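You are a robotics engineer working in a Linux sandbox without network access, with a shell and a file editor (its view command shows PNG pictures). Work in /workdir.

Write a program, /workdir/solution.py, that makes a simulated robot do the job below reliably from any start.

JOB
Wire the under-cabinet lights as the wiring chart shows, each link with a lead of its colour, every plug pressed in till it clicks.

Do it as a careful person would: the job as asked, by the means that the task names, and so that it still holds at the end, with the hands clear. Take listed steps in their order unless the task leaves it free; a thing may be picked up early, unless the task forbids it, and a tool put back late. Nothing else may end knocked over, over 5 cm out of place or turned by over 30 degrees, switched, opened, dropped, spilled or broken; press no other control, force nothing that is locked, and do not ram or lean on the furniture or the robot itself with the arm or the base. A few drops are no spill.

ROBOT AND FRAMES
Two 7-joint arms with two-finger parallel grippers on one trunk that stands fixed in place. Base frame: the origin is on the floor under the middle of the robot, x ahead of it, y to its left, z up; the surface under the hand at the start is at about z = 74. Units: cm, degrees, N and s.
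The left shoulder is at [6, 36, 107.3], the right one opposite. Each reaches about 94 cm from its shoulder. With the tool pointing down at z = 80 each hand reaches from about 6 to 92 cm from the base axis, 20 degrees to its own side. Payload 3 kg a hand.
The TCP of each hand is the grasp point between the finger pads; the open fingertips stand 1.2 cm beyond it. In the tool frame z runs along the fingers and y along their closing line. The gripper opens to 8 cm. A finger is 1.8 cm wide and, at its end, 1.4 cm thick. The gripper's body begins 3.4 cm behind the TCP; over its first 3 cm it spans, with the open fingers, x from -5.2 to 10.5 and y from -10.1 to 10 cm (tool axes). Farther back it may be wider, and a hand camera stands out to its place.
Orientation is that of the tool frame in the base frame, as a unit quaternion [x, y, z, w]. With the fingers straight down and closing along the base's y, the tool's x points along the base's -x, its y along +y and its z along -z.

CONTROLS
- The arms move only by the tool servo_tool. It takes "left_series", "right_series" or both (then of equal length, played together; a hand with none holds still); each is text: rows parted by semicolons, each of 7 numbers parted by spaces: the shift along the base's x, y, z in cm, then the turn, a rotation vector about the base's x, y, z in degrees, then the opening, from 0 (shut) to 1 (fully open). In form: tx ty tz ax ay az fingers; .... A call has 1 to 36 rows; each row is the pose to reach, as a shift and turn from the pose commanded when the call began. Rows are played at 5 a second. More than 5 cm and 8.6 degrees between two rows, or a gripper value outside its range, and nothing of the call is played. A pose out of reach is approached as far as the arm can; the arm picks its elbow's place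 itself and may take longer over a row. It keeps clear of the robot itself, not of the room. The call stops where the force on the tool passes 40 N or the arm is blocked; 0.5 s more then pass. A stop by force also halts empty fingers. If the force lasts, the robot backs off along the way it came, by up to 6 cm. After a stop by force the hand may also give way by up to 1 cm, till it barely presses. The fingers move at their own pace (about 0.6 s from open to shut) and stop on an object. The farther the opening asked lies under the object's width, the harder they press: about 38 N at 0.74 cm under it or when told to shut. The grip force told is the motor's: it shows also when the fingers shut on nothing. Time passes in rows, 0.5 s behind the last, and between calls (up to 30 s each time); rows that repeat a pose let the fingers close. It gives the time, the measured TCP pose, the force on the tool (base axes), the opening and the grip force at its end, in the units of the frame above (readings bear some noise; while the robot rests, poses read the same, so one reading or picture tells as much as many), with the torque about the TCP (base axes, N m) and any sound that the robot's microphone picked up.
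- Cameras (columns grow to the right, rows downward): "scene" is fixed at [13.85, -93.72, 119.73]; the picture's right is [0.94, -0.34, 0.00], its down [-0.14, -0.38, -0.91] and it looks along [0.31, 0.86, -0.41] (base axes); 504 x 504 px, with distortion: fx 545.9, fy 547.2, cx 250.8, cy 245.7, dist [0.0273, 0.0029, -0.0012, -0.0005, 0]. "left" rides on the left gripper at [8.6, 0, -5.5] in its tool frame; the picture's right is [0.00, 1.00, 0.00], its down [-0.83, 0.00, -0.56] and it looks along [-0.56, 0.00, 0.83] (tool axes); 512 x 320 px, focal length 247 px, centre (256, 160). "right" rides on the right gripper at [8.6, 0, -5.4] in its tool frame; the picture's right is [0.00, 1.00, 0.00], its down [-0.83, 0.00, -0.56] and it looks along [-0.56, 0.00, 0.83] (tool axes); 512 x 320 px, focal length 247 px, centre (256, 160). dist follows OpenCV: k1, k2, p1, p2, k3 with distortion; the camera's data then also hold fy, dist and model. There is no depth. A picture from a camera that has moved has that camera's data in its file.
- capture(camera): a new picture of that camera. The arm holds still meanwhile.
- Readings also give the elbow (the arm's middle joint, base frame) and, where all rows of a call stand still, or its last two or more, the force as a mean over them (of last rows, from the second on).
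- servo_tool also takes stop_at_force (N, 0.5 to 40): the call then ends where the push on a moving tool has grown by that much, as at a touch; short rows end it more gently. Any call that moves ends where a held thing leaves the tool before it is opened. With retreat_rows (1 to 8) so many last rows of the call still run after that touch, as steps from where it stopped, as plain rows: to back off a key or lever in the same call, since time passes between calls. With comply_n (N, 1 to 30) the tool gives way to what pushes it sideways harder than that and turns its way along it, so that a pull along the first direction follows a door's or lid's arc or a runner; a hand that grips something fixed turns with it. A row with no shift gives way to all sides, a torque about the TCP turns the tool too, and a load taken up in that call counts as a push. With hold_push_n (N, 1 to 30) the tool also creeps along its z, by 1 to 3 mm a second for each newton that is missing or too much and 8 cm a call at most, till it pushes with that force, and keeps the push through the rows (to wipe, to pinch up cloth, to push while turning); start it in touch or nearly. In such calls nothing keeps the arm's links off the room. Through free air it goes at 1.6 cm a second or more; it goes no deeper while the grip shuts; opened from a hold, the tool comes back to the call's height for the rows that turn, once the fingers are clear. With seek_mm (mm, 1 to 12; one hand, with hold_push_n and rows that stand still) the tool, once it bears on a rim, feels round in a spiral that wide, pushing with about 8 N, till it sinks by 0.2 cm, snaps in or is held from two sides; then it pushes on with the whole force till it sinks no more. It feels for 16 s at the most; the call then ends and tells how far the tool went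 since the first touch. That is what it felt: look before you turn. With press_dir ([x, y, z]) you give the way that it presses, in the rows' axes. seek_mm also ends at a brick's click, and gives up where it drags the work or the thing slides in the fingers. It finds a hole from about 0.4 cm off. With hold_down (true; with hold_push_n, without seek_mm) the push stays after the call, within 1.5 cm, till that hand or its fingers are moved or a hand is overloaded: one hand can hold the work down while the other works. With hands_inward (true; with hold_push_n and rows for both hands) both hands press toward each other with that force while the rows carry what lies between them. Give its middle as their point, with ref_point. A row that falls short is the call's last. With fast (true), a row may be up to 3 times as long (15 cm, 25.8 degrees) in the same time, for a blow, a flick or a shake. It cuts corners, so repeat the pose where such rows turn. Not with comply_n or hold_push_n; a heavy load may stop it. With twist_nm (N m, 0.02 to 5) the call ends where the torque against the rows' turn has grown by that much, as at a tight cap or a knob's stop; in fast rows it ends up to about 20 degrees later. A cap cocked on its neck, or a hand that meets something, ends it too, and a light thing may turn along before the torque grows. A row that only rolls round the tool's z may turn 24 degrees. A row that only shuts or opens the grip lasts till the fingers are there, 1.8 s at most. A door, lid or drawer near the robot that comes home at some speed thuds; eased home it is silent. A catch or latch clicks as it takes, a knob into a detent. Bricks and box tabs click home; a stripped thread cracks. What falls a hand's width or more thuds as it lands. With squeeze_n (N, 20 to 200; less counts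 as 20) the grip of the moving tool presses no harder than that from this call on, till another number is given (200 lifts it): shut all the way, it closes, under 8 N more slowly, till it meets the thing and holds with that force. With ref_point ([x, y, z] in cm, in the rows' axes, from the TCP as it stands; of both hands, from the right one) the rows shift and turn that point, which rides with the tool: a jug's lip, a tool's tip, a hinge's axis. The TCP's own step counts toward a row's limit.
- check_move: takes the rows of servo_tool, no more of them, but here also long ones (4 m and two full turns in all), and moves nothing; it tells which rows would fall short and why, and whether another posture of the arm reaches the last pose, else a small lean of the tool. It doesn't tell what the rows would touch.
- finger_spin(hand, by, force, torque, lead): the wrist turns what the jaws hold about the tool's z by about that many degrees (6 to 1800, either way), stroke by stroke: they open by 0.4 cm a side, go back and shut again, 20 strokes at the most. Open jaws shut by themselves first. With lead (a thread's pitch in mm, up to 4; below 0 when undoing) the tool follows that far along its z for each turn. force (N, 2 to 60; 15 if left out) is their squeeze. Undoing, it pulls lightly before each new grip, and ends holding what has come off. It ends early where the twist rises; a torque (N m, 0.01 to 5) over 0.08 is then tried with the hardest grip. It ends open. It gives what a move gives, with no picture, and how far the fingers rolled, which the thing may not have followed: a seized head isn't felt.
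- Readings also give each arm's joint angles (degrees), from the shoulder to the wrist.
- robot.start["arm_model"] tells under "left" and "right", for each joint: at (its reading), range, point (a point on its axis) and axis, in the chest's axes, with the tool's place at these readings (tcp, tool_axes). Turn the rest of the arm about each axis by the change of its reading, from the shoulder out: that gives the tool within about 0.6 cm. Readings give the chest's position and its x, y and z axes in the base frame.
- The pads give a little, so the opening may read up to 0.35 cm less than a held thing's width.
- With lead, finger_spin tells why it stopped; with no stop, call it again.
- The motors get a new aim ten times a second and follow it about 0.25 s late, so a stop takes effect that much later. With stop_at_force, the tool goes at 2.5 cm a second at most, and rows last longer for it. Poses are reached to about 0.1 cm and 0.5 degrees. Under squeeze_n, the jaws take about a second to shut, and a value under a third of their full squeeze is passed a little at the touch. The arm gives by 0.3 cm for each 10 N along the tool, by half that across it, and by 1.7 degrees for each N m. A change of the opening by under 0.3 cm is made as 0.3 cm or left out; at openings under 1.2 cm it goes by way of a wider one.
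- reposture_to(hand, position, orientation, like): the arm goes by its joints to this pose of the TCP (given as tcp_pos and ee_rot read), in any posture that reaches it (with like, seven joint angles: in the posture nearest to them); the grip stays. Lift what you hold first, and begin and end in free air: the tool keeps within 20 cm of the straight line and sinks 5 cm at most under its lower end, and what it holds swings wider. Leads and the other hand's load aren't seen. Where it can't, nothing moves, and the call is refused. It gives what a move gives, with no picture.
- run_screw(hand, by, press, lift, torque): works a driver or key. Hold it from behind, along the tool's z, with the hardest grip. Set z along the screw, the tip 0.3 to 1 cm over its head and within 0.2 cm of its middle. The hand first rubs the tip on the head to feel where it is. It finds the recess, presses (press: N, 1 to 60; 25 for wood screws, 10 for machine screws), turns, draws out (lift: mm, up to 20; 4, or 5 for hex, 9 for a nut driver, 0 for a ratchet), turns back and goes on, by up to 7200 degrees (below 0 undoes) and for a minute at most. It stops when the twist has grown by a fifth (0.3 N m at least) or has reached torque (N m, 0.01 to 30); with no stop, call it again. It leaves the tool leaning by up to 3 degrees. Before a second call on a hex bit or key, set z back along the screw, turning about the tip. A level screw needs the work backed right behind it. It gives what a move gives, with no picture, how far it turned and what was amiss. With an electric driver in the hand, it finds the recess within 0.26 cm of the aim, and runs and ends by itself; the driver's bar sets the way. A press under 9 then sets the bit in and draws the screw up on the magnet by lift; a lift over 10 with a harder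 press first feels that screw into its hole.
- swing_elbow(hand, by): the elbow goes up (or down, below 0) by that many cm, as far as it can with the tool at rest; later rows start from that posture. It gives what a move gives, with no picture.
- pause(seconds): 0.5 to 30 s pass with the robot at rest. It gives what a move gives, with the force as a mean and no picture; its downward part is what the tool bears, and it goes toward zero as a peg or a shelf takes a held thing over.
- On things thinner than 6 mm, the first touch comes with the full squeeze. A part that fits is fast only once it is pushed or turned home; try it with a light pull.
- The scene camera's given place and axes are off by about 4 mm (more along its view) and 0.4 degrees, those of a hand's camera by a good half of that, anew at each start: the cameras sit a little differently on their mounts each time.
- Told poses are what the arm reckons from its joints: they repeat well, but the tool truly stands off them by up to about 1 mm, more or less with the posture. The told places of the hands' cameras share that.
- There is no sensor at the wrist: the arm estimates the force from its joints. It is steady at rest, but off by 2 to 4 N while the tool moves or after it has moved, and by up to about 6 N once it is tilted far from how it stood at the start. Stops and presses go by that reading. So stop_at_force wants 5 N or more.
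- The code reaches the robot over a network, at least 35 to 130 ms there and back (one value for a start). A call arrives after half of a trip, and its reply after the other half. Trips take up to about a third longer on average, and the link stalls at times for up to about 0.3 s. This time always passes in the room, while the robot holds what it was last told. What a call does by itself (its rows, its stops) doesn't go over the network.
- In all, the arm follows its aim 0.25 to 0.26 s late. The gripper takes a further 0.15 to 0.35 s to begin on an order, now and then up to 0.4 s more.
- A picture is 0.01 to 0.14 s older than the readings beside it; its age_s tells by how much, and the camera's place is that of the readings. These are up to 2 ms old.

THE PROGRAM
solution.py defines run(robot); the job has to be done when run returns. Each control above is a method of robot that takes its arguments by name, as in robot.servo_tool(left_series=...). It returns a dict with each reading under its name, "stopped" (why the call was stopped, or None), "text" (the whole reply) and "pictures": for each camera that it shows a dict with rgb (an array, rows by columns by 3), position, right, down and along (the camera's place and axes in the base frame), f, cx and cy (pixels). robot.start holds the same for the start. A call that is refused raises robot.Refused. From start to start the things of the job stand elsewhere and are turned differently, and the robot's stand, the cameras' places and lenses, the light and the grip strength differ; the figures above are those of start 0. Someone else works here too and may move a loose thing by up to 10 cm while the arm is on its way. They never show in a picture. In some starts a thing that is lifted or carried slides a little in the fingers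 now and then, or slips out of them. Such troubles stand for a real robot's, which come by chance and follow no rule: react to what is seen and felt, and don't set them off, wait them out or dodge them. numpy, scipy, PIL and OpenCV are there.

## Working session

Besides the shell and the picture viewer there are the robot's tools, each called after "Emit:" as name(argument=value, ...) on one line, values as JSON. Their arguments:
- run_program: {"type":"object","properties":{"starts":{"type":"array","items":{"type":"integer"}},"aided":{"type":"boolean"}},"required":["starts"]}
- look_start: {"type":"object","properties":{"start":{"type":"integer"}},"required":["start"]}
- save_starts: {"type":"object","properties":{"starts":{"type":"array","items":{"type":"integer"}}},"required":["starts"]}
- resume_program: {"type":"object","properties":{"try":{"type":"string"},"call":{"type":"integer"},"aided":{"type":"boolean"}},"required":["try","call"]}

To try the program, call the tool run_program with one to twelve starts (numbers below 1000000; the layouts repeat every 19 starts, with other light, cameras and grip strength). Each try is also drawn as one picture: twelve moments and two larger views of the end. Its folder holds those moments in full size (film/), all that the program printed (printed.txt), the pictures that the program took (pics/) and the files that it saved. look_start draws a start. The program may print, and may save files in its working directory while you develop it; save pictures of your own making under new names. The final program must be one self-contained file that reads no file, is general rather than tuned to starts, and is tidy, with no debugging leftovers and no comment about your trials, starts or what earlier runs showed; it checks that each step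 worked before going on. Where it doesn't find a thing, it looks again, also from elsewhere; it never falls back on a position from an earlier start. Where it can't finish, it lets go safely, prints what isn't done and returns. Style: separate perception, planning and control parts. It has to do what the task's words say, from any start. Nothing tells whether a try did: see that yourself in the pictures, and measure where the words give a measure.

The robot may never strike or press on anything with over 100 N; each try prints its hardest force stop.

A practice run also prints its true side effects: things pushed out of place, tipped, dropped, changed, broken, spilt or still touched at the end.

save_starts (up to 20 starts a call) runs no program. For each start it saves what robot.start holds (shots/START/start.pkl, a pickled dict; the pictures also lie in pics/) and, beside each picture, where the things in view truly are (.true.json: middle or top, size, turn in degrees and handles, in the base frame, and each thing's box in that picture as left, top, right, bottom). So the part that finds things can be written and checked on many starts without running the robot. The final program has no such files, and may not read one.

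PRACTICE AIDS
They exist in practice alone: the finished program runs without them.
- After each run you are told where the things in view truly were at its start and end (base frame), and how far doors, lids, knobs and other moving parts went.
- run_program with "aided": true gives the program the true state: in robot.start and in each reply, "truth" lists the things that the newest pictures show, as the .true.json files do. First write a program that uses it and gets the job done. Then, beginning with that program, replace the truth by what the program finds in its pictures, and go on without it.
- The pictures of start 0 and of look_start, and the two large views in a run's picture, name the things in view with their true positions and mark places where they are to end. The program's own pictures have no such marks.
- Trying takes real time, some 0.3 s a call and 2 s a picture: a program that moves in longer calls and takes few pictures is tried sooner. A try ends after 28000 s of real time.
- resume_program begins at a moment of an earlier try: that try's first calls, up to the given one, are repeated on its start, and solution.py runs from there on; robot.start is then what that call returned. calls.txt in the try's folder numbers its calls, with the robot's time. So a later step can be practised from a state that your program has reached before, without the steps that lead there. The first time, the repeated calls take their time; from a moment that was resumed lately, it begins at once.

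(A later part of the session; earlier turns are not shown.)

```bash
cd /workdir; cat dev/p4_job.py
```

```text
# ======================================================================================================
# The job
# ======================================================================================================

def note(*words):
    pass


class Wiring:
    """Finds the board and the leads, and plugs one lead after the other in."""

    STEPS, PATIENCE = 60, 12        # at most so many steps in all, and so many in vain for one plug

    def __init__(self, robot):
        self.rig = Rig(robot)
        self.planner = Planner(self.rig.arms)
        self.board = None
        self.loose = []             # plugs last seen lying on the table
        self.survey_due = False     # whether they may have been moved since
        self.seated = {}            # socket -> plug
        self.failures = dict.fromkeys(COLOURS, 0)       # steps since a plug of each colour last went in
        self.setbacks = dict.fromkeys(COLOURS, 0)       # steps in a row that went wrong
        self.parked = set()
        self.inspection_due = False

    # ------------------------------------------------------------------------------------ getting about

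    def obstacles(self, without=(), cords=()):
        def kept(plug):
            return all(plug.gap(other) > 1.2 for other in without)

        pairs = [(self.seated[a], self.seated[b]) for _, a, b in LINKS if {a, b} <= set(self.seated)]
        loose = list(filter(kept, self.loose))
        return Obstacles(self.board, filter(kept, self.seated.values()), loose,
                         [cord_between(*pair) for pair in pairs + pair_up(loose)] + list(cords))

    def rise(self, hand):
        """Up to where the arm may swing freely; where the straight way is out of reach, toward the hand's own side."""
        self.unhook(hand)
        for share in (0.0, 0.4, 0.8):
            pose = self.rig.pose(hand)
            pose[:2, 3] += share * ([48.0, 15.0 * SIDE[hand]] - pose[:2, 3])
            if pose[2, 3] < GATE_Z - 3:
                self.rig.follow(hand, [at_height(pose, max(pose[2, 3], LOOSE_CARRY_Z)), gate_over(pose)])
            if self.rig.pose(hand)[2, 3] > LOOSE_CARRY_Z - 1:
                return
        raise Setback(f"the {hand} hand cannot rise")

    def unhook(self, hand):
        """Gently up from among the cords. A hand that catches on one goes down again and slips out another way."""
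        start = self.rig.pose(hand)
        if start[2, 3] > LOOSE_CARRY_Z - 1:
            return
        for aside in ((0, 0, 0), (-9, 0, 0), (-3, 7, 0), (-3, -7, 0), (9, 0, 0)):
            pose = start @ make_pose(aside, np.eye(3))
            pose = at_height(pose, max(pose[2, 3], start[2, 3]))
            stopped = self.rig.follow(hand, [pose, at_height(pose, GATE_Z - 5)], step=1.5, stop_at_force=12)
            if "force" not in (stopped or ""):
                return
            note("HOOKED", aside)
            self.rig.follow(hand, [at_height(self.rig.pose(hand), start[2, 3]), start], step=1.5, stop_at_force=12)

    def park(self, hand):
        if hand not in self.parked:
            self.rise(hand)
            place = make_pose([32.0, 62.0 * SIDE[hand], GATE_Z + 6], turn("z", 45 * SIDE[hand]) @ DOWN)
            self.rig.reposture(hand, place, [-45.0, -25.0, 0.0, 140.0, 0.0, 60.0, 0.0])
            self.parked.add(hand)

    def enter(self, entry, path, obstacles):
        """Bring a hand to its gate, with the other one parked. Tells whether it can follow a path from there."""
        rig, hand = self.rig, entry.hand
        self.park(HANDS[1 - HANDS.index(hand)])
        self.rise(hand)
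        self.parked.discard(hand)
        try:
            rig.reposture(hand, entry.gate, entry.joints, halvings=1)
        except Setback:
            return False
        rig.opening[hand] = FULL_WIDTH
        return (self.planner.can_follow(hand, rig.joints(hand), [entry.gate, *path], obstacles)
                and rig.in_reach(hand, path))

    def look(self, poses, hands=HANDS):
        """Pictures from those of the viewpoints that are in reach."""
        obstacles, views = self.obstacles(), []
        for entry in self.planner.tours(sorted(hands, key=self.parked.__contains__), poses, obstacles):
            if self.enter(entry, poses, obstacles):
                for pose in poses:
                    self.rig.go(entry.hand, [pose])
                    views.append(self.rig.view(entry.hand))
                return views
        half = len(poses) // 2
        return self.look(poses[:half], hands) + self.look(poses[half:], hands) if half else []

    # ------------------------------------------------------------------------------------ finding things

    def locate_board(self):
        """Find the board, fit it to its sockets with both hands' cameras, and note the leads before it."""
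        overviews = []
        for attempt, y in enumerate((0.0, -20.0, 20.0, -8.0, 8.0)):
            self.park("left")
            self.rise("right")
            self.parked.discard("right")
            lookout = make_pose([42.0, y, GATE_Z], turn("y", -10) @ DOWN)
            self.rig.reposture("right", lookout, [35, 10, 0, 125, 0, 60, 35])
            overviews.append(self.rig.view("right"))
            self.board = find_board(overviews)
            if self.board:
                self.planner.variety = 0.5 * attempt
                views = [view for hand in HANDS[::-1] for view in
                         self.look(self.socket_viewpoints(SIDE[hand]) + self.table_viewpoints(SIDE[hand]), [hand])]
                self.board = refine_board(self.board, views, self.rig.mounts)
            if self.board:
                return self.note_loose(views)
        raise Setback("the board and its sockets are not to be seen")

    def socket_viewpoints(self, side):
        middle, end = (4.0, 15.0) if side > 0 else (-14.0, -27.0)
        at, nearer = self.board.point, self.planner.chance(1)[0]
        return [viewpoint(at((7, middle, 4)), -35 * side, 60 + 5 * nearer, 22 - nearer),
                viewpoint(at((8, middle + 4 * side, 4)), 0, 80, 23 - nearer),
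                viewpoint(at((7, end, 4)), 35 * side, 62 + 5 * nearer, 21 - nearer)]

    def table_viewpoints(self, side):
        shift = self.planner.chance(2) * [3, -4]
        return [viewpoint(self.board.point((-14 + shift[0], (y + shift[1]) * side, 0)), 0, elevation, 34)
                for y, elevation in ((33, 82), (11, 70))]

    def board_viewpoints(self, side):
        return [viewpoint(self.board.point((5, y * side, 5)), azimuth * side, elevation, 27)
                for y, azimuth, elevation in ((27, 25, 42), (20, -25, 50), (3, 20, 38))]

    def note_loose(self, views, around=None):
        """Note the plugs that lie on the worktop, or on the part of it around a place."""
        low, high = to_outer(self.board.pose, standing_box(WORKTOP))
        if around is not None:
            low, high = np.maximum(low, around - 11), np.minimum(high, around + 11)
        if (high - low)[:2].min() > 2:
            found = [plug for colour in COLOURS for plug in find_plugs(views, self.board, colour, low, high, True)]
            self.loose = distinct([plug for plug in found if plug.score > 0.68]
                                  + [plug for plug in self.loose if box_distance(plug.centre, low, high) > 0])
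        note("loose", [(p.colour, p.centre[:2].round(1).tolist(), round(float(p.score), 2)) for p in self.loose])

    def survey(self):
        views = [view for side in (-1, 1) for view in self.look(self.table_viewpoints(side))]
        self.note_loose(views)
        self.survey_due = False
        return views

    def free_plugs(self, views, colour, low, high):
        """The plugs of a colour within a box, in any pose, that are not in a socket."""
        obstacles = self.obstacles()

        def free(plug):
            return obstacles.distance(plug.centre[None], obstacles.boxes)[0] > 0.15 and all(
                np.linalg.norm((plug.centre - other.centre) / [1.3, 1.3, 4.0]) > 1 for other in self.seated.values())

        low = np.r_[low[:2], self.board.place[2] + 0.4]
        plugs = [plug for plug in find_plugs(views, self.board, colour, low, high, False)
                 if plug.score > 0.62 and free(plug)]
        plugs = distinct([refine_plug(views, self.board, plug, False) for plug in plugs[:8]])
        note("free", [(to_inner(self.board.pose, [p.centre])[0].round(1).tolist(), p.axis.round(2).tolist(), round(p.roll), round(p.score, 2)) for p in plugs if p.score > 0.5])
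        return [plug for plug in plugs if credit(plug) > 0.67 and free(plug)]

    def look_around(self, colour, target, lift):
        """The free plugs of a colour around a place, and pictures of them, taken from above the cords' arches."""
        bearing, views = self.planner.jitter(10), []
        for angles in (((-50, 52), (0, 45), (50, 52), (0, 80)), ((-75, 68), (0, 92), (75, 68), (0, 110))):
            if len(views) < 3:
                views += self.look([viewpoint(target, azimuth + bearing, elevation, 22 + elevation / 10 + lift)
                                    for azimuth, elevation in angles])
        if len(views) < 2:
            return [], views
        self.note_loose(views, target)
        return self.free_plugs(views, colour, target - [14, 16, 0], target + [14, 16, 8]), views

    def leads_unplugged(self, colour):
        return sum(link[0] == colour and not self.taken(link) for link in LINKS)

    def resting_leads(self, colour):
        """The loose leads of a colour, each with the number of others that lie on it."""
        leads = pair_up(self.loose)
        return [(lead, sum(covers(other, lead) for other in leads)) for lead in leads if lead[0].colour == colour]

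    def find_tethered(self, colour, socket):
        """The free plug of the lead whose other plug sits in this socket, or None, its cord, and pictures of it."""
        seated, alone = self.seated[socket], not self.leads_unplugged(colour)
        for offset, lift in (((-6.0, 0.0, -2.5), 0.0), ((2.0, 0.0, 0.0), 1.0)):
            plugs, views = self.look_around(colour, self.board.point(np.add(SOCKETS[socket], offset)), lift)
            for plug in sorted(plugs, key=credit, reverse=True):
                cord = trace_cord(views, self.board, plug)
                if alone and plug.gap(seated) < CORD_LENGTH or hangs_on(plug, cord, seated):
                    return plug, cord[5:] if leads_to(cord, seated) else tether(seated, plug), views
        return None, None, []

    def find_stray(self, colour, views, known):
        """Up to two plugs of a lead that does not lie as leads at rest do, and pictures that show them."""
        def stray(plugs):
            return [plug for plug in plugs if all(plug.gap(other) > 1.2 for other in known)]

        views = views + [view for side in (-1, 1) for view in self.look(self.board_viewpoints(side))]
        low, high = to_outer(self.board.pose, [(WORKTOP[0], WORKTOP[2], 0), (CHART_FOOT + 3, WORKTOP[3], 10)])
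        lying = [plug for plug in self.loose if plug.colour == colour]
        for guess in distinct(stray(self.free_plugs(views, colour, low, high) + lying))[:4]:
            plugs, views = self.look_around(colour, guess.centre, 2.0 * (guess.centre[0] > self.board.place[0]))
            if stray(plugs):
                return sorted(stray(plugs), key=guess.gap)[:2], views
        return [], []

    def find_loose(self, colour, socket):
        """Plugs of an unplugged lead, each facing the way its cord bends, and pictures of them. A stray comes first."""
        random = self.planner.random.random
        views = self.survey() if self.survey_due or not self.resting_leads(colour) else []
        leads = self.resting_leads(colour)
        doubted = views and self.planner.variety * random() > 0.8
        if not leads or doubted or views and len(leads) < self.leads_unplugged(colour) and random() < 0.7:
            known = [] if doubted else [plug for lead, _ in leads for plug in lead]
            plugs, views = self.find_stray(colour, views, known)
            cords = [trace_cord(views, self.board, plug) for plug in plugs]
            if plugs:
                return [plug.facing(cord[15] - cord[4]) for plug, cord in zip(plugs, cords)], views
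        if not leads:
            raise Setback(f"no loose {colour} lead is to be seen")
        costs = [np.linalg.norm((lead[0].centre + lead[1].centre) / 2 - self.board.socket(socket)) / 30 + 2 * covered
                 for lead, covered in leads]
        (one, other), _ = leads[np.argmin(costs + 2 * self.planner.chance(len(leads)))]
        return [one.facing(other.centre - one.centre), other.facing(one.centre - other.centre)], []

    def inspect(self):
        """Look at the sockets, and forget the plugs that are not in them."""
        views = [view for side in (-1, 1) for view in self.look(self.board_viewpoints(side))]
        self.inspection_due = False
        self.seated = {socket: plug for socket, plug in self.seated.items() if not is_missing(views, self.board, plug)}
        note("inspect", len(views), list(self.seated))

    # ------------------------------------------------------------------------------------ handling a plug

    def approach(self, transfers):
        """Bring a hand over its plug, in the best way that the arm can follow. Gives that way, or None."""
        obstacles = self.obstacles()
        for transfer in cheapest_first(transfers)[:8]:
            if self.enter(transfer.entry, [transfer.hover, transfer.frame @ transfer.grip, *transfer.carry], obstacles):
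                note("transfer", transfer.entry.hand, round(transfer.entry.cost, 2), "slant", round(np.degrees(np.arctan2(-transfer.grip[0, 2], transfer.grip[2, 2]))), "offset", transfer.grip[0, 3], "droll", round(float(np.degrees(np.arccos(np.clip(transfer.frame[:3, 1] @ transfer.plug.frame()[:3, 1], -1, 1))))), "grasp z", transfer.hover[:3, 2].round(2), "end z", transfer.carry[-1][:3, 2].round(2), len(transfers), "goal y", transfer.goal.frame()[:3, 1].round(2), "lean", round(np.degrees(np.arccos(np.clip(-(transfer.home @ np.linalg.inv(transfer.grip))[2, 2], -1, 1)))))
                self.rig.go(transfer.entry.hand, [transfer.hover])
                return transfer
        return None

    def aim(self, transfer, views):
        """The plug's frame after a last look from the hand that is to take it."""
        plug, newest = transfer.plug, self.rig.view(transfer.entry.hand)
        seen = confirm_plug(views + [newest], self.board, plug)
        score, seen_from = plug_scores([newest], self.board, seen.colour, seen.centre, seen.axis)
        note("hover", seen.centre - plug.centre, seen.axis - plug.axis, round(seen.score, 2), round(float(score), 2), round(float(seen_from), 2))
        note_truth(seen)
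        if score < 0.45 and (seen_from > 0.6 or not views):
            raise Setback("the plug is no longer where it was")
        closing = unit(transfer.frame[:3, 1] - seen.axis * (transfer.frame[:3, 1] @ seen.axis))
        return make_pose(seen.at(0), np.c_[np.cross(closing, seen.axis), closing, seen.axis])

    def grasp(self, hand, frame, grip):
        """Shut the fingers on what lies in this frame."""
        rig, tool = self.rig, frame @ grip
        rig.opening[hand] = APPROACH_WIDTH
        rig.go(hand, [backed_off(frame, tool, distance) for distance in (6.0, 3.0)], step=2.0)
        rig.follow(hand, [tool], step=0.5, stop_at_force=8)
        if pose_gap(rig.pose(hand), tool)[0] > 0.6:
            raise Setback("something is in the fingers' way")
        rig.set_fingers(hand, 0.0)

    def check_hold(self, hand):
        if not self.rig.holds_plug(hand):
            raise Setback("the fingers hold no plug")

    def check_unshifted(self, hand, width):
        """Fingers that held a plug at this width close further as it rolls in them or slides to the pads' rim."""
        self.check_hold(hand)
        if self.rig.width(hand) < width - 0.05:
            raise Setback("the plug has shifted in the fingers")

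    def push_anew(self, hand, pose, force):
        """Grip a plug that stands in its socket anew, which frees it of side loads, and push it down with a force."""
        rig = self.rig
        rig.set_fingers(hand, RELEASE_WIDTH)
        rig.follow(hand, [pose], step=0.2, angle=1.0, stop_at_force=12)
        if pose_gap(rig.pose(hand), pose)[0] > 0.25:
            rig.follow(hand, [pose], step=0.2, angle=1.0, stop_at_force=12)
        rig.set_fingers(hand, 0.0)
        if rig.holds_plug(hand):
            rig.follow(hand, [shifted(pose, -3.4 * UP)], step=0.12, stop_at_force=force)
        note("regrip", (self.rig.pose(hand)[:3, 3] - pose[:3, 3]).round(2), self.rig.sounds.count("snap"))

    def press_home(self, transfer):
        """Feel for the socket, press the plug in till it clicks, and then once more: it clicks just short of home.

        A plug that leans would jam or twist under a firm push, so it is first drawn upright in the socket's mouth.
        """
        rig, hand, snaps = self.rig, transfer.entry.hand, self.rig.sounds.count("snap")

        def clicked():
            return rig.sounds.count("snap") > snaps

        sank = rig.seek(hand, 12 if transfer.leans else 25)
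        note("seek", (rig.pose(hand)[:3, 3] - transfer.home[:3, 3]).round(2), "turned", pose_gap(rig.pose(hand), transfer.home)[1].round(1), "w", rig.width(hand), sank, clicked())
        if not sank and not clicked():
            raise Setback("the plug does not find its socket")
        if transfer.leans and not clicked():
            upright = at_height(transfer.near_home(-0.2, 0.0), rig.pose(hand)[2, 3] - 0.3)
            rig.follow(hand, [upright, shifted(upright, -2.8 * UP)], step=0.12, stop_at_force=32)
            note("righted", (rig.pose(hand)[:3, 3] - transfer.home[:3, 3]).round(2), clicked())
        for deeper in (0.15, 0.35, 0.0):
            if not clicked():
                self.check_hold(hand)
                self.push_anew(hand, transfer.near_home(deeper, 0.75), 34)
        if not clicked():
            raise Setback("the plug does not go home")
        self.push_anew(hand, transfer.near_home(0.15, 0.3), 22)

    def put_back(self, hand, way):
        """Carry a held plug back along the way that it came."""
        way = subdivide([way[0], *way], 1.0, 6.0)
        distance, angle = pose_gap(self.rig.pose(hand), np.array(way))
        back = way[np.argmin(distance + angle / 10)::-1]
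        if len(back) < 3 or not self.rig.follow(hand, back[:-2], step=2.5):
            self.rig.follow(hand, back[-2:], step=0.5, stop_at_force=8)

    def let_go(self, hand, grip):
        rig = self.rig
        rig.set_fingers(hand, max(RELEASE_WIDTH, rig.width(hand) + 0.6))
        pose = rig.pose(hand)
        frame = pose @ np.linalg.inv(grip)
        rig.follow(hand, [backed_off(frame, pose, 2.0), backed_off(frame, pose, 6.0)], step=1.5, stop_at_force=12)
        self.rise(hand)

    def plug_in(self, transfer, frame, socket):
        """Take the plug in this frame to a socket and press it in, or else put it back. The hand ends clear."""
        rig, hand, way = self.rig, transfer.entry.hand, []
        try:
            self.grasp(hand, frame, transfer.grip)
            self.check_hold(hand)
            way, width = [rig.pose(hand), shifted(rig.pose(hand), 2.0 * UP), *transfer.carry[1:]], rig.width(hand)
            rig.go(hand, way[1:2], step=0.4)
            self.check_hold(hand)
            self.loose = [plug for plug in self.loose if plug.gap(transfer.plug) > 1.2]
            self.seated.pop(socket, None)
            self.check_unshifted(hand, width)
            rig.go(hand, way[2:], step=2.5)
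            self.check_unshifted(hand, width)
            dev_view(self.rig, hand)
            self.press_home(transfer)
            self.seated[socket] = transfer.delivered(rig.width(hand))
        except Setback:
            if way and rig.holds_plug(hand):
                self.put_back(hand, way)
            raise
        finally:
            self.let_go(hand, transfer.grip)

    # ------------------------------------------------------------------------------------ mending a bad lie

    def lay_out(self, plug):
        """Lift a loose lead by its cord and draw it out in free room before the board."""
        self.survey_due = True
        _, views = self.look_around(plug.colour, plug.at(RELIEF_END + 4) * [1, 1, 0] + plug.centre[2] * UP, 0.0)
        cord = trace_cord(views, self.board, plug)
        note("LAY OUT", to_inner(self.board.pose, cord[::4]).round(1).tolist())
        own = [other for other in self.loose if other.colour == plug.colour and other.gap(plug) < 8]
        obstacles = self.obstacles(own)
        transfer = self.approach(self.planner.lay_downs(plug, cord, obstacles))
        if not transfer:
            raise Setback("no way is found to take the lead")
        hand = transfer.entry.hand
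        try:
            self.grasp(hand, shifted(transfer.frame, -0.4 * UP), transfer.grip)
            self.rig.go(hand, transfer.carry, step=2.0)
        finally:
            self.let_go(hand, transfer.grip)

    def reseat(self, socket, free):
        """Pull a lead's only seated plug, lift the lead and plug it in again, so that its free plug lands anew."""
        seated, self.inspection_due = self.seated[socket], True
        if free:
            seated = seated.facing(unit((free.centre - seated.centre) * [1, 1, 0]) + 0.5 * seated.frame()[:3, 1])
        free = free or Plug(seated.colour, seated.centre + 7 * seated.frame()[:3, 1] - 4 * UP, seated.axis)
        note("RESEAT", seated.frame()[:3, 1].round(2))
        at_plug, at_socket = self.obstacles([seated, free], [tether(seated, free)[4:]]), self.obstacles([seated, free])
        transfer = self.approach(self.planner.transfers(seated, socket, at_plug, at_socket, False))
        if not transfer:
            raise Setback("no way is found to take the lead")
        self.plug_in(transfer, transfer.frame, socket)
        self.loose = [plug for plug in self.loose if plug.gap(free) > 1.2]

    # ------------------------------------------------------------------------------------ the links

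    def taken(self, link):
        return [socket for socket in link[1:] if socket in self.seated]

    def open_links(self):
        return [link for link in LINKS if len(self.taken(link)) < 2]

    def begin_link(self, colour, socket):
        """Bring a plug of an unplugged lead into a socket, or else lay that lead out where this can be done."""
        plugs, views = self.find_loose(colour, socket)
        transfer = self.setbacks[colour] % 4 != 3 and self.approach(
            [transfer for plug in plugs for transfer in
             self.planner.transfers(plug, socket, self.obstacles([plug]), self.obstacles(plugs), False)])
        if transfer:
            self.plug_in(transfer, self.aim(transfer, views), socket)
            self.loose = [plug for plug in self.loose if all(plug.gap(taken) > 1.2 for taken in plugs)]
        else:
            self.lay_out(plugs[0])

    def approach_tethered(self, plug, cord, socket):
        at_plug, at_socket = self.obstacles([plug], [cord]), self.obstacles([plug])
        return self.approach(self.planner.transfers(plug, socket, at_plug, at_socket, True))

    def finish_link(self, colour, taken, empty):
        """Bring the free plug of a half-done link into its socket, if need be by way of a rest, or let it land anew."""
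        plug, cord, views = self.find_tethered(colour, taken)
        note_truth(plug) if plug else None
        if plug and self.setbacks[colour] % 4 != 3:
            transfer = self.approach_tethered(plug, cord, empty)
            if transfer:
                return self.plug_in(transfer, self.aim(transfer, views), empty)
            rest = next((socket for socket in RESTS.get(empty, ()) if socket not in self.seated), None)
            if rest and (plug.axis[2] > -0.35 or self.failures[colour] > 0):
                transfer = self.approach_tethered(plug, cord, rest)
            if transfer:
                note("REST")
                self.plug_in(transfer, self.aim(transfer, views), rest)
                plug = self.seated.pop(rest)
                transfer = self.approach_tethered(plug, tether(self.seated[taken], plug), empty)
                if not transfer:
                    raise Setback("no way is found to take the plug from its rest")
                return self.plug_in(transfer, transfer.frame, empty)
        self.reseat(taken, plug)

    def next_link(self):
        """The link to work on. A half-done one comes first, so that the plugs of like leads are not mixed up."""
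        def urgency(link):
            covered = min((covered for _, covered in self.resting_leads(link[0])), default=1)
            return 2 * self.failures[link[0]] // self.PATIENCE, not self.taken(link), covered

        links = [link for link in self.open_links() if self.failures[link[0]] < self.PATIENCE]
        return min(links, key=urgency, default=None)

    def advance(self, link):
        """Do the next step of a link. Each failure varies the next plan more."""
        colour, taken, before, pops = link[0], self.taken(link), len(self.seated), self.rig.sounds.count("pop")
        self.planner.variety = min(0.4 * self.failures[colour], 2.0)
        note("=====", link, self.failures[colour])
        try:
            if taken:
                self.finish_link(colour, taken[0], link[2] if taken[0] == link[1] else link[1])
            else:
                self.begin_link(colour, link[1])
            self.setbacks[colour] = 0
        except Setback as setback:
            self.setbacks[colour] += 1
            self.survey_due = True
            print(f"The {colour} link needs another try: {setback}.")
            note("SETBACK", setback)
            dev_scene(self.rig)
        self.inspection_due |= self.rig.sounds.count("pop") > pops
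        self.failures[colour] = 0 if len(self.seated) > before else self.failures[colour] + 1

    def work(self):
        try:
            self.locate_board()
            for _ in range(self.STEPS):
                if self.inspection_due or not self.next_link():
                    self.inspect()
                if not self.next_link():
                    break
                self.advance(self.next_link())
        except Setback as setback:
            print(setback)
        for hand in HANDS:
            try:
                self.park(hand)
            except Setback as setback:
                print(setback)
        for colour, first, second in self.open_links():
            print(f"Not done: the {colour} link between {first} and {second}.")


def run(robot):
    Wiring(robot).work()
```

```bash
cd /workdir; cat dev/p3_control.py; cat dev/build.py; cat tmp/t84.py; cat tmp/t85.py; ls runs | tail -20
```

```text
# ======================================================================================================
# Control
# ======================================================================================================

class Setback(Exception):
    """A step did not work out."""


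class Refusal(Setback):
    """The robot refused a call; nothing moved."""


class Rig:
    """The robot's controls, in terms of poses, with its newest readings."""

    def __init__(self, robot):
        self.robot, self.readings = robot, dict(robot.start)
        self.mounts = {hand: np.zeros(6) for hand in HANDS}
        self.opening = {hand: FULL_WIDTH for hand in HANDS}
        self.sounds = []
        chest = make_pose(self.readings["chest position"], np.array(self.readings["chest axes"]).T)
        self.arms = {hand: Arm(robot.start["arm_model"][hand], chest, SIDE[hand]) for hand in HANDS}

    def call(self, control, **arguments):
        try:
            reply = getattr(self.robot, control)(**arguments)
        except self.robot.Refused as refusal:
            raise Refusal(f"{control} was refused: {refusal}") from None
        self.readings.update(reply)
        self.sounds += [sound for line in reply["text"].splitlines() if line.startswith("heard")
                        for sound in re.findall("snap|pop", line)]
        return reply

    def pose(self, hand):
        return make_pose(self.readings[hand + "_tcp_pos"],
                         Rotation.from_quat(self.readings[hand + "_ee_rot"]).as_matrix())

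    def joints(self, hand):
        return self.readings[hand + "_joint angles"]

    def width(self, hand):
        return self.readings[hand + "_gripper_width"]

    def holds_plug(self, hand):
        return self.opening[hand] == 0 and 1.0 < self.width(hand) < 1.9

    def view(self, hand):
        picture = self.call("capture", camera=hand)["pictures"][hand]
        return View(picture, hand, self.pose(hand), self.width(hand), self.mounts[hand])

    def series(self, hand, poses):
        """The rows that lead the hand through poses, as an argument of servo_tool."""
        start, poses = self.pose(hand), np.array(poses)
        rows = np.c_[poses[:, :3, 3] - start[:3, 3], rotation_vector(poses[:, :3, :3] @ start[:3, :3].T),
                     np.full(len(poses), self.opening[hand] / FULL_WIDTH)]
        return {hand + "_series": ";".join(" ".join(f"{value:.3f}" for value in row) for row in rows)}

    def in_reach(self, hand, poses):
        """Whether the arm can follow a path from where it stands."""
        poses = subdivide([self.pose(hand), *poses], 40.0, 50.0)
        return "every row is in reach" in self.call("check_move", **self.series(hand, poses))["text"]

    def follow(self, hand, poses, step=4.0, angle=7.5, **options):
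        """Move through poses. Gives why the move was stopped, or None."""
        rows = subdivide([self.pose(hand), *poses], step, angle)
        while rows:
            turned = pose_gap(self.pose(hand), np.array(rows[:36]))[1]
            count = max(1, int(np.argmax(np.r_[turned, 180] > 150)))
            part, rows = subdivide([self.pose(hand), rows[0]], 4.8, 8.3) + rows[1:count], rows[count:]
            part, rows = part[:36], part[36:] + rows
            stopped = self.call("servo_tool", **self.series(hand, part), **options)["stopped"]
            if stopped:
                return stopped
        return None

    def go(self, hand, poses, **options):
        """Move through poses, which must succeed. A move that begins under load ends short, and is then completed."""
        for rest, within in ((poses, 0.25), (poses[-1:], 0.6)):
            stopped = self.follow(hand, rest, **options)
            distance, angle = pose_gap(self.pose(hand), poses[-1])
            if not stopped and distance < within and angle < 3.0:
                return
            if stopped or distance > 3.0:
                break
        raise Setback(f"the {hand} hand did not arrive: {stopped or 'it fell short'}")

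    def stay(self, hand, rows, **options):
        return self.call("servo_tool", **self.series(hand, [self.pose(hand)] * rows), **options)["stopped"]

    def seek(self, hand, force):
        """Feel downward for a hole and press into it. Tells whether the tool sank in."""
        felt = self.stay(hand, 3, hold_push_n=force, seek_mm=6, press_dir=[0, 0, -1]) or ""
        went = re.search(r"first touch: \[[^]]*, (\S+)\]", self.readings["text"])
        return "sank" in felt or bool(went) and float(went[1]) < -0.18

    def set_fingers(self, hand, width):
        self.opening[hand] = width
        self.stay(hand, 4)

    def reposture(self, hand, pose, joints, halvings=2):
        """Go by the joints from one high pose to another; a way that is refused is tried in halves."""
        try:
            self.call("reposture_to", hand=hand, position=pose[:3, 3].tolist(),
                      orientation=Rotation.from_matrix(pose[:3, :3]).as_quat().tolist(), like=list(map(float, joints)))
        except Refusal:
            if not halvings:
                raise
            middle = (np.array(self.joints(hand)) + joints) / 2
            rotation = self.arms[hand].forward(middle[None])[0][0, :3, :3]
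            via = gate_over(make_pose((self.pose(hand)[:3, 3] + pose[:3, 3]) / 2 + 4 * UP, rotation))
            self.reposture(hand, via, middle, halvings - 1)
            self.reposture(hand, pose, joints, halvings - 1)
        if pose_gap(self.pose(hand), pose)[0] > 1.5:
            raise Setback(f"the {hand} arm did not reach its new posture")

import sys,glob,re
s=''.join(open(f).read() for f in sorted(glob.glob('/workdir/dev/p[0-9]_*.py')))
if 'final' in sys.argv:
    s=s.replace('def note(*words):\n    pass\n\n\n','')
    s=re.sub(r'(?m)^ +(note|note_truth|dev_view|dev_scene)\(.*\n','',s)
else:
    s+='\n'+open('/workdir/dev/rec.py').read()+open('/workdir/dev/hook.py').read()
    for a in sys.argv[1:]: s+='\n'+(open(a).read() if a.endswith('.py') else a)+'\n'
open('/workdir/solution.py','w').write(s); compile(s,'solution.py','exec'); print(len(s.split('\n')),'lines')
# first-plug plans over all layouts, with the gate and the lift kept away from the shoulders by a radius
exec(open('/workdir/tmp/h.py').read())
which=eval(sys.argv[1])
import os
if not os.path.exists('tmp/layouts.pkl'):
    D={}
    for f in sorted(glob.glob('/workdir/runs/0[23]*/trace.txt')):
        run=f.split('/')[-2]; k=int(run.split('start')[1])%19
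        try:
            B,mounts,S=steps(run); L=loadlog(run)
            if k in D or not re.search(r'\nboard',open(f).read()): continue
            head=open(f).read().split('\nboard')[0]; V=step_views(L,mounts,head,'@@')[1:]
            low,high=to_outer(B.pose,standing_box(WORKTOP))
            P=distinct([p for c in COLOURS for p in find_plugs(V,B,c,low,high,True) if p.score>.68])
            if len(pair_up(P))==6: D[k]=(B.place,[(p.colour,p.centre,p.axis) for p in P]); print(k,run,flush=True)
        except Exception as e: pass
    pickle.dump(D,open('tmp/layouts.pkl','wb'))
D=pickle.load(open('tmp/layouts.pkl','rb'))
for k in which:
    if k not in D: continue
    B=Board(*D[k][0]); loose=[Plug(*p) for p in D[k][1]]; P=Planner(arms_for(k)); seated={}; out=[]
    for col,a,b in LINKS:
        lead=min([l for l in pair_up(loose) if l[0].colour==col],key=lambda l:np.linalg.norm((l[0].centre+l[1].centre)/2-B.socket(a))/30+2*sum(covers(o,l) for o in pair_up(loose)))
        def obs(wo):
            ls=[p for p in loose if p not in wo]; return Obstacles(B,seated.values(),ls,[cord_between(*p) for p in pair_up(ls)+[(seated[x],seated[y]) for _,x,y in LINKS if x in seated]])
        T=cheapest_first([t for p,o in (lead,lead[::-1]) for t in P.transfers(p.facing(o.centre-p.centre),a,obs([p]),obs(lead),False)])
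        out.append('%s%5.1f s%-3d'%(T[0].entry.hand[0],T[0].entry.cost,round(np.degrees(np.arctan2(-T[0].grip[0,2],T[0].grip[2,2])))) if T else 'none       ')
        loose=[p for p in loose if p not in lead]; seated[a]=B.seated_plug(col,a); seated[b]=B.seated_plug(col,b)
    print('%2d x%d'%(k,B.place[0]),' | '.join(out),flush=True)
exec(open('/workdir/tmp/h.py').read())
D=pickle.load(open('tmp/layouts.pkl','rb')); k=int(sys.argv[1])
A=arms_for(k); B=Board(*D[k][0]); O=Obstacles(B); rnd=np.random.default_rng(0)
def at(T,x,z): T=T.copy(); T[0,3]=x; T[2,3]=z; return T
for p in [Plug(*p) for p in D[k][1] if p[0]=='black']:
 for h in HANDS:
  arm=A[h]
  for sl in (55,65,75,-58,-65,-75):
    for roll in (0,180):
        f=p.frame(roll); g=f@grip_pose(sl,.93)
        if g[2,2]>0: continue
        hv=backed_off(f,g,9.); h5=backed_off(f,g,5.); up=shifted(g,5*UP); out=[]
        for name,path in (('grasp',[g]),('h9',[hv,g]),('h5',[h5,g]),('up5',[up,g]),('gate',[gate_over(hv),hv,g]),('gate58/h9',[at(hv,58,106),hv,g]),('gate58/low/up5',[at(hv,58,106),at(hv,50,86),up,g])):
            q,cst=arm.postures_for(np.array(path)[:,None],O,rnd,100); out.append(f'{name} {min(cst[0],99):.1f}')
            if name=='grasp': q0=q[0].round()
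        print(p.centre[:2],h,sl,out,q0)
047_start102
048_start147
049_start105
050_start100
050_start105
050_start110
050_start119
050_start147
050_start150
051_start105
052_start150
053_start150
054_start105
054_start140
054_start141
054_start142
054_start147
054_start149
054_start150
054_start154
```

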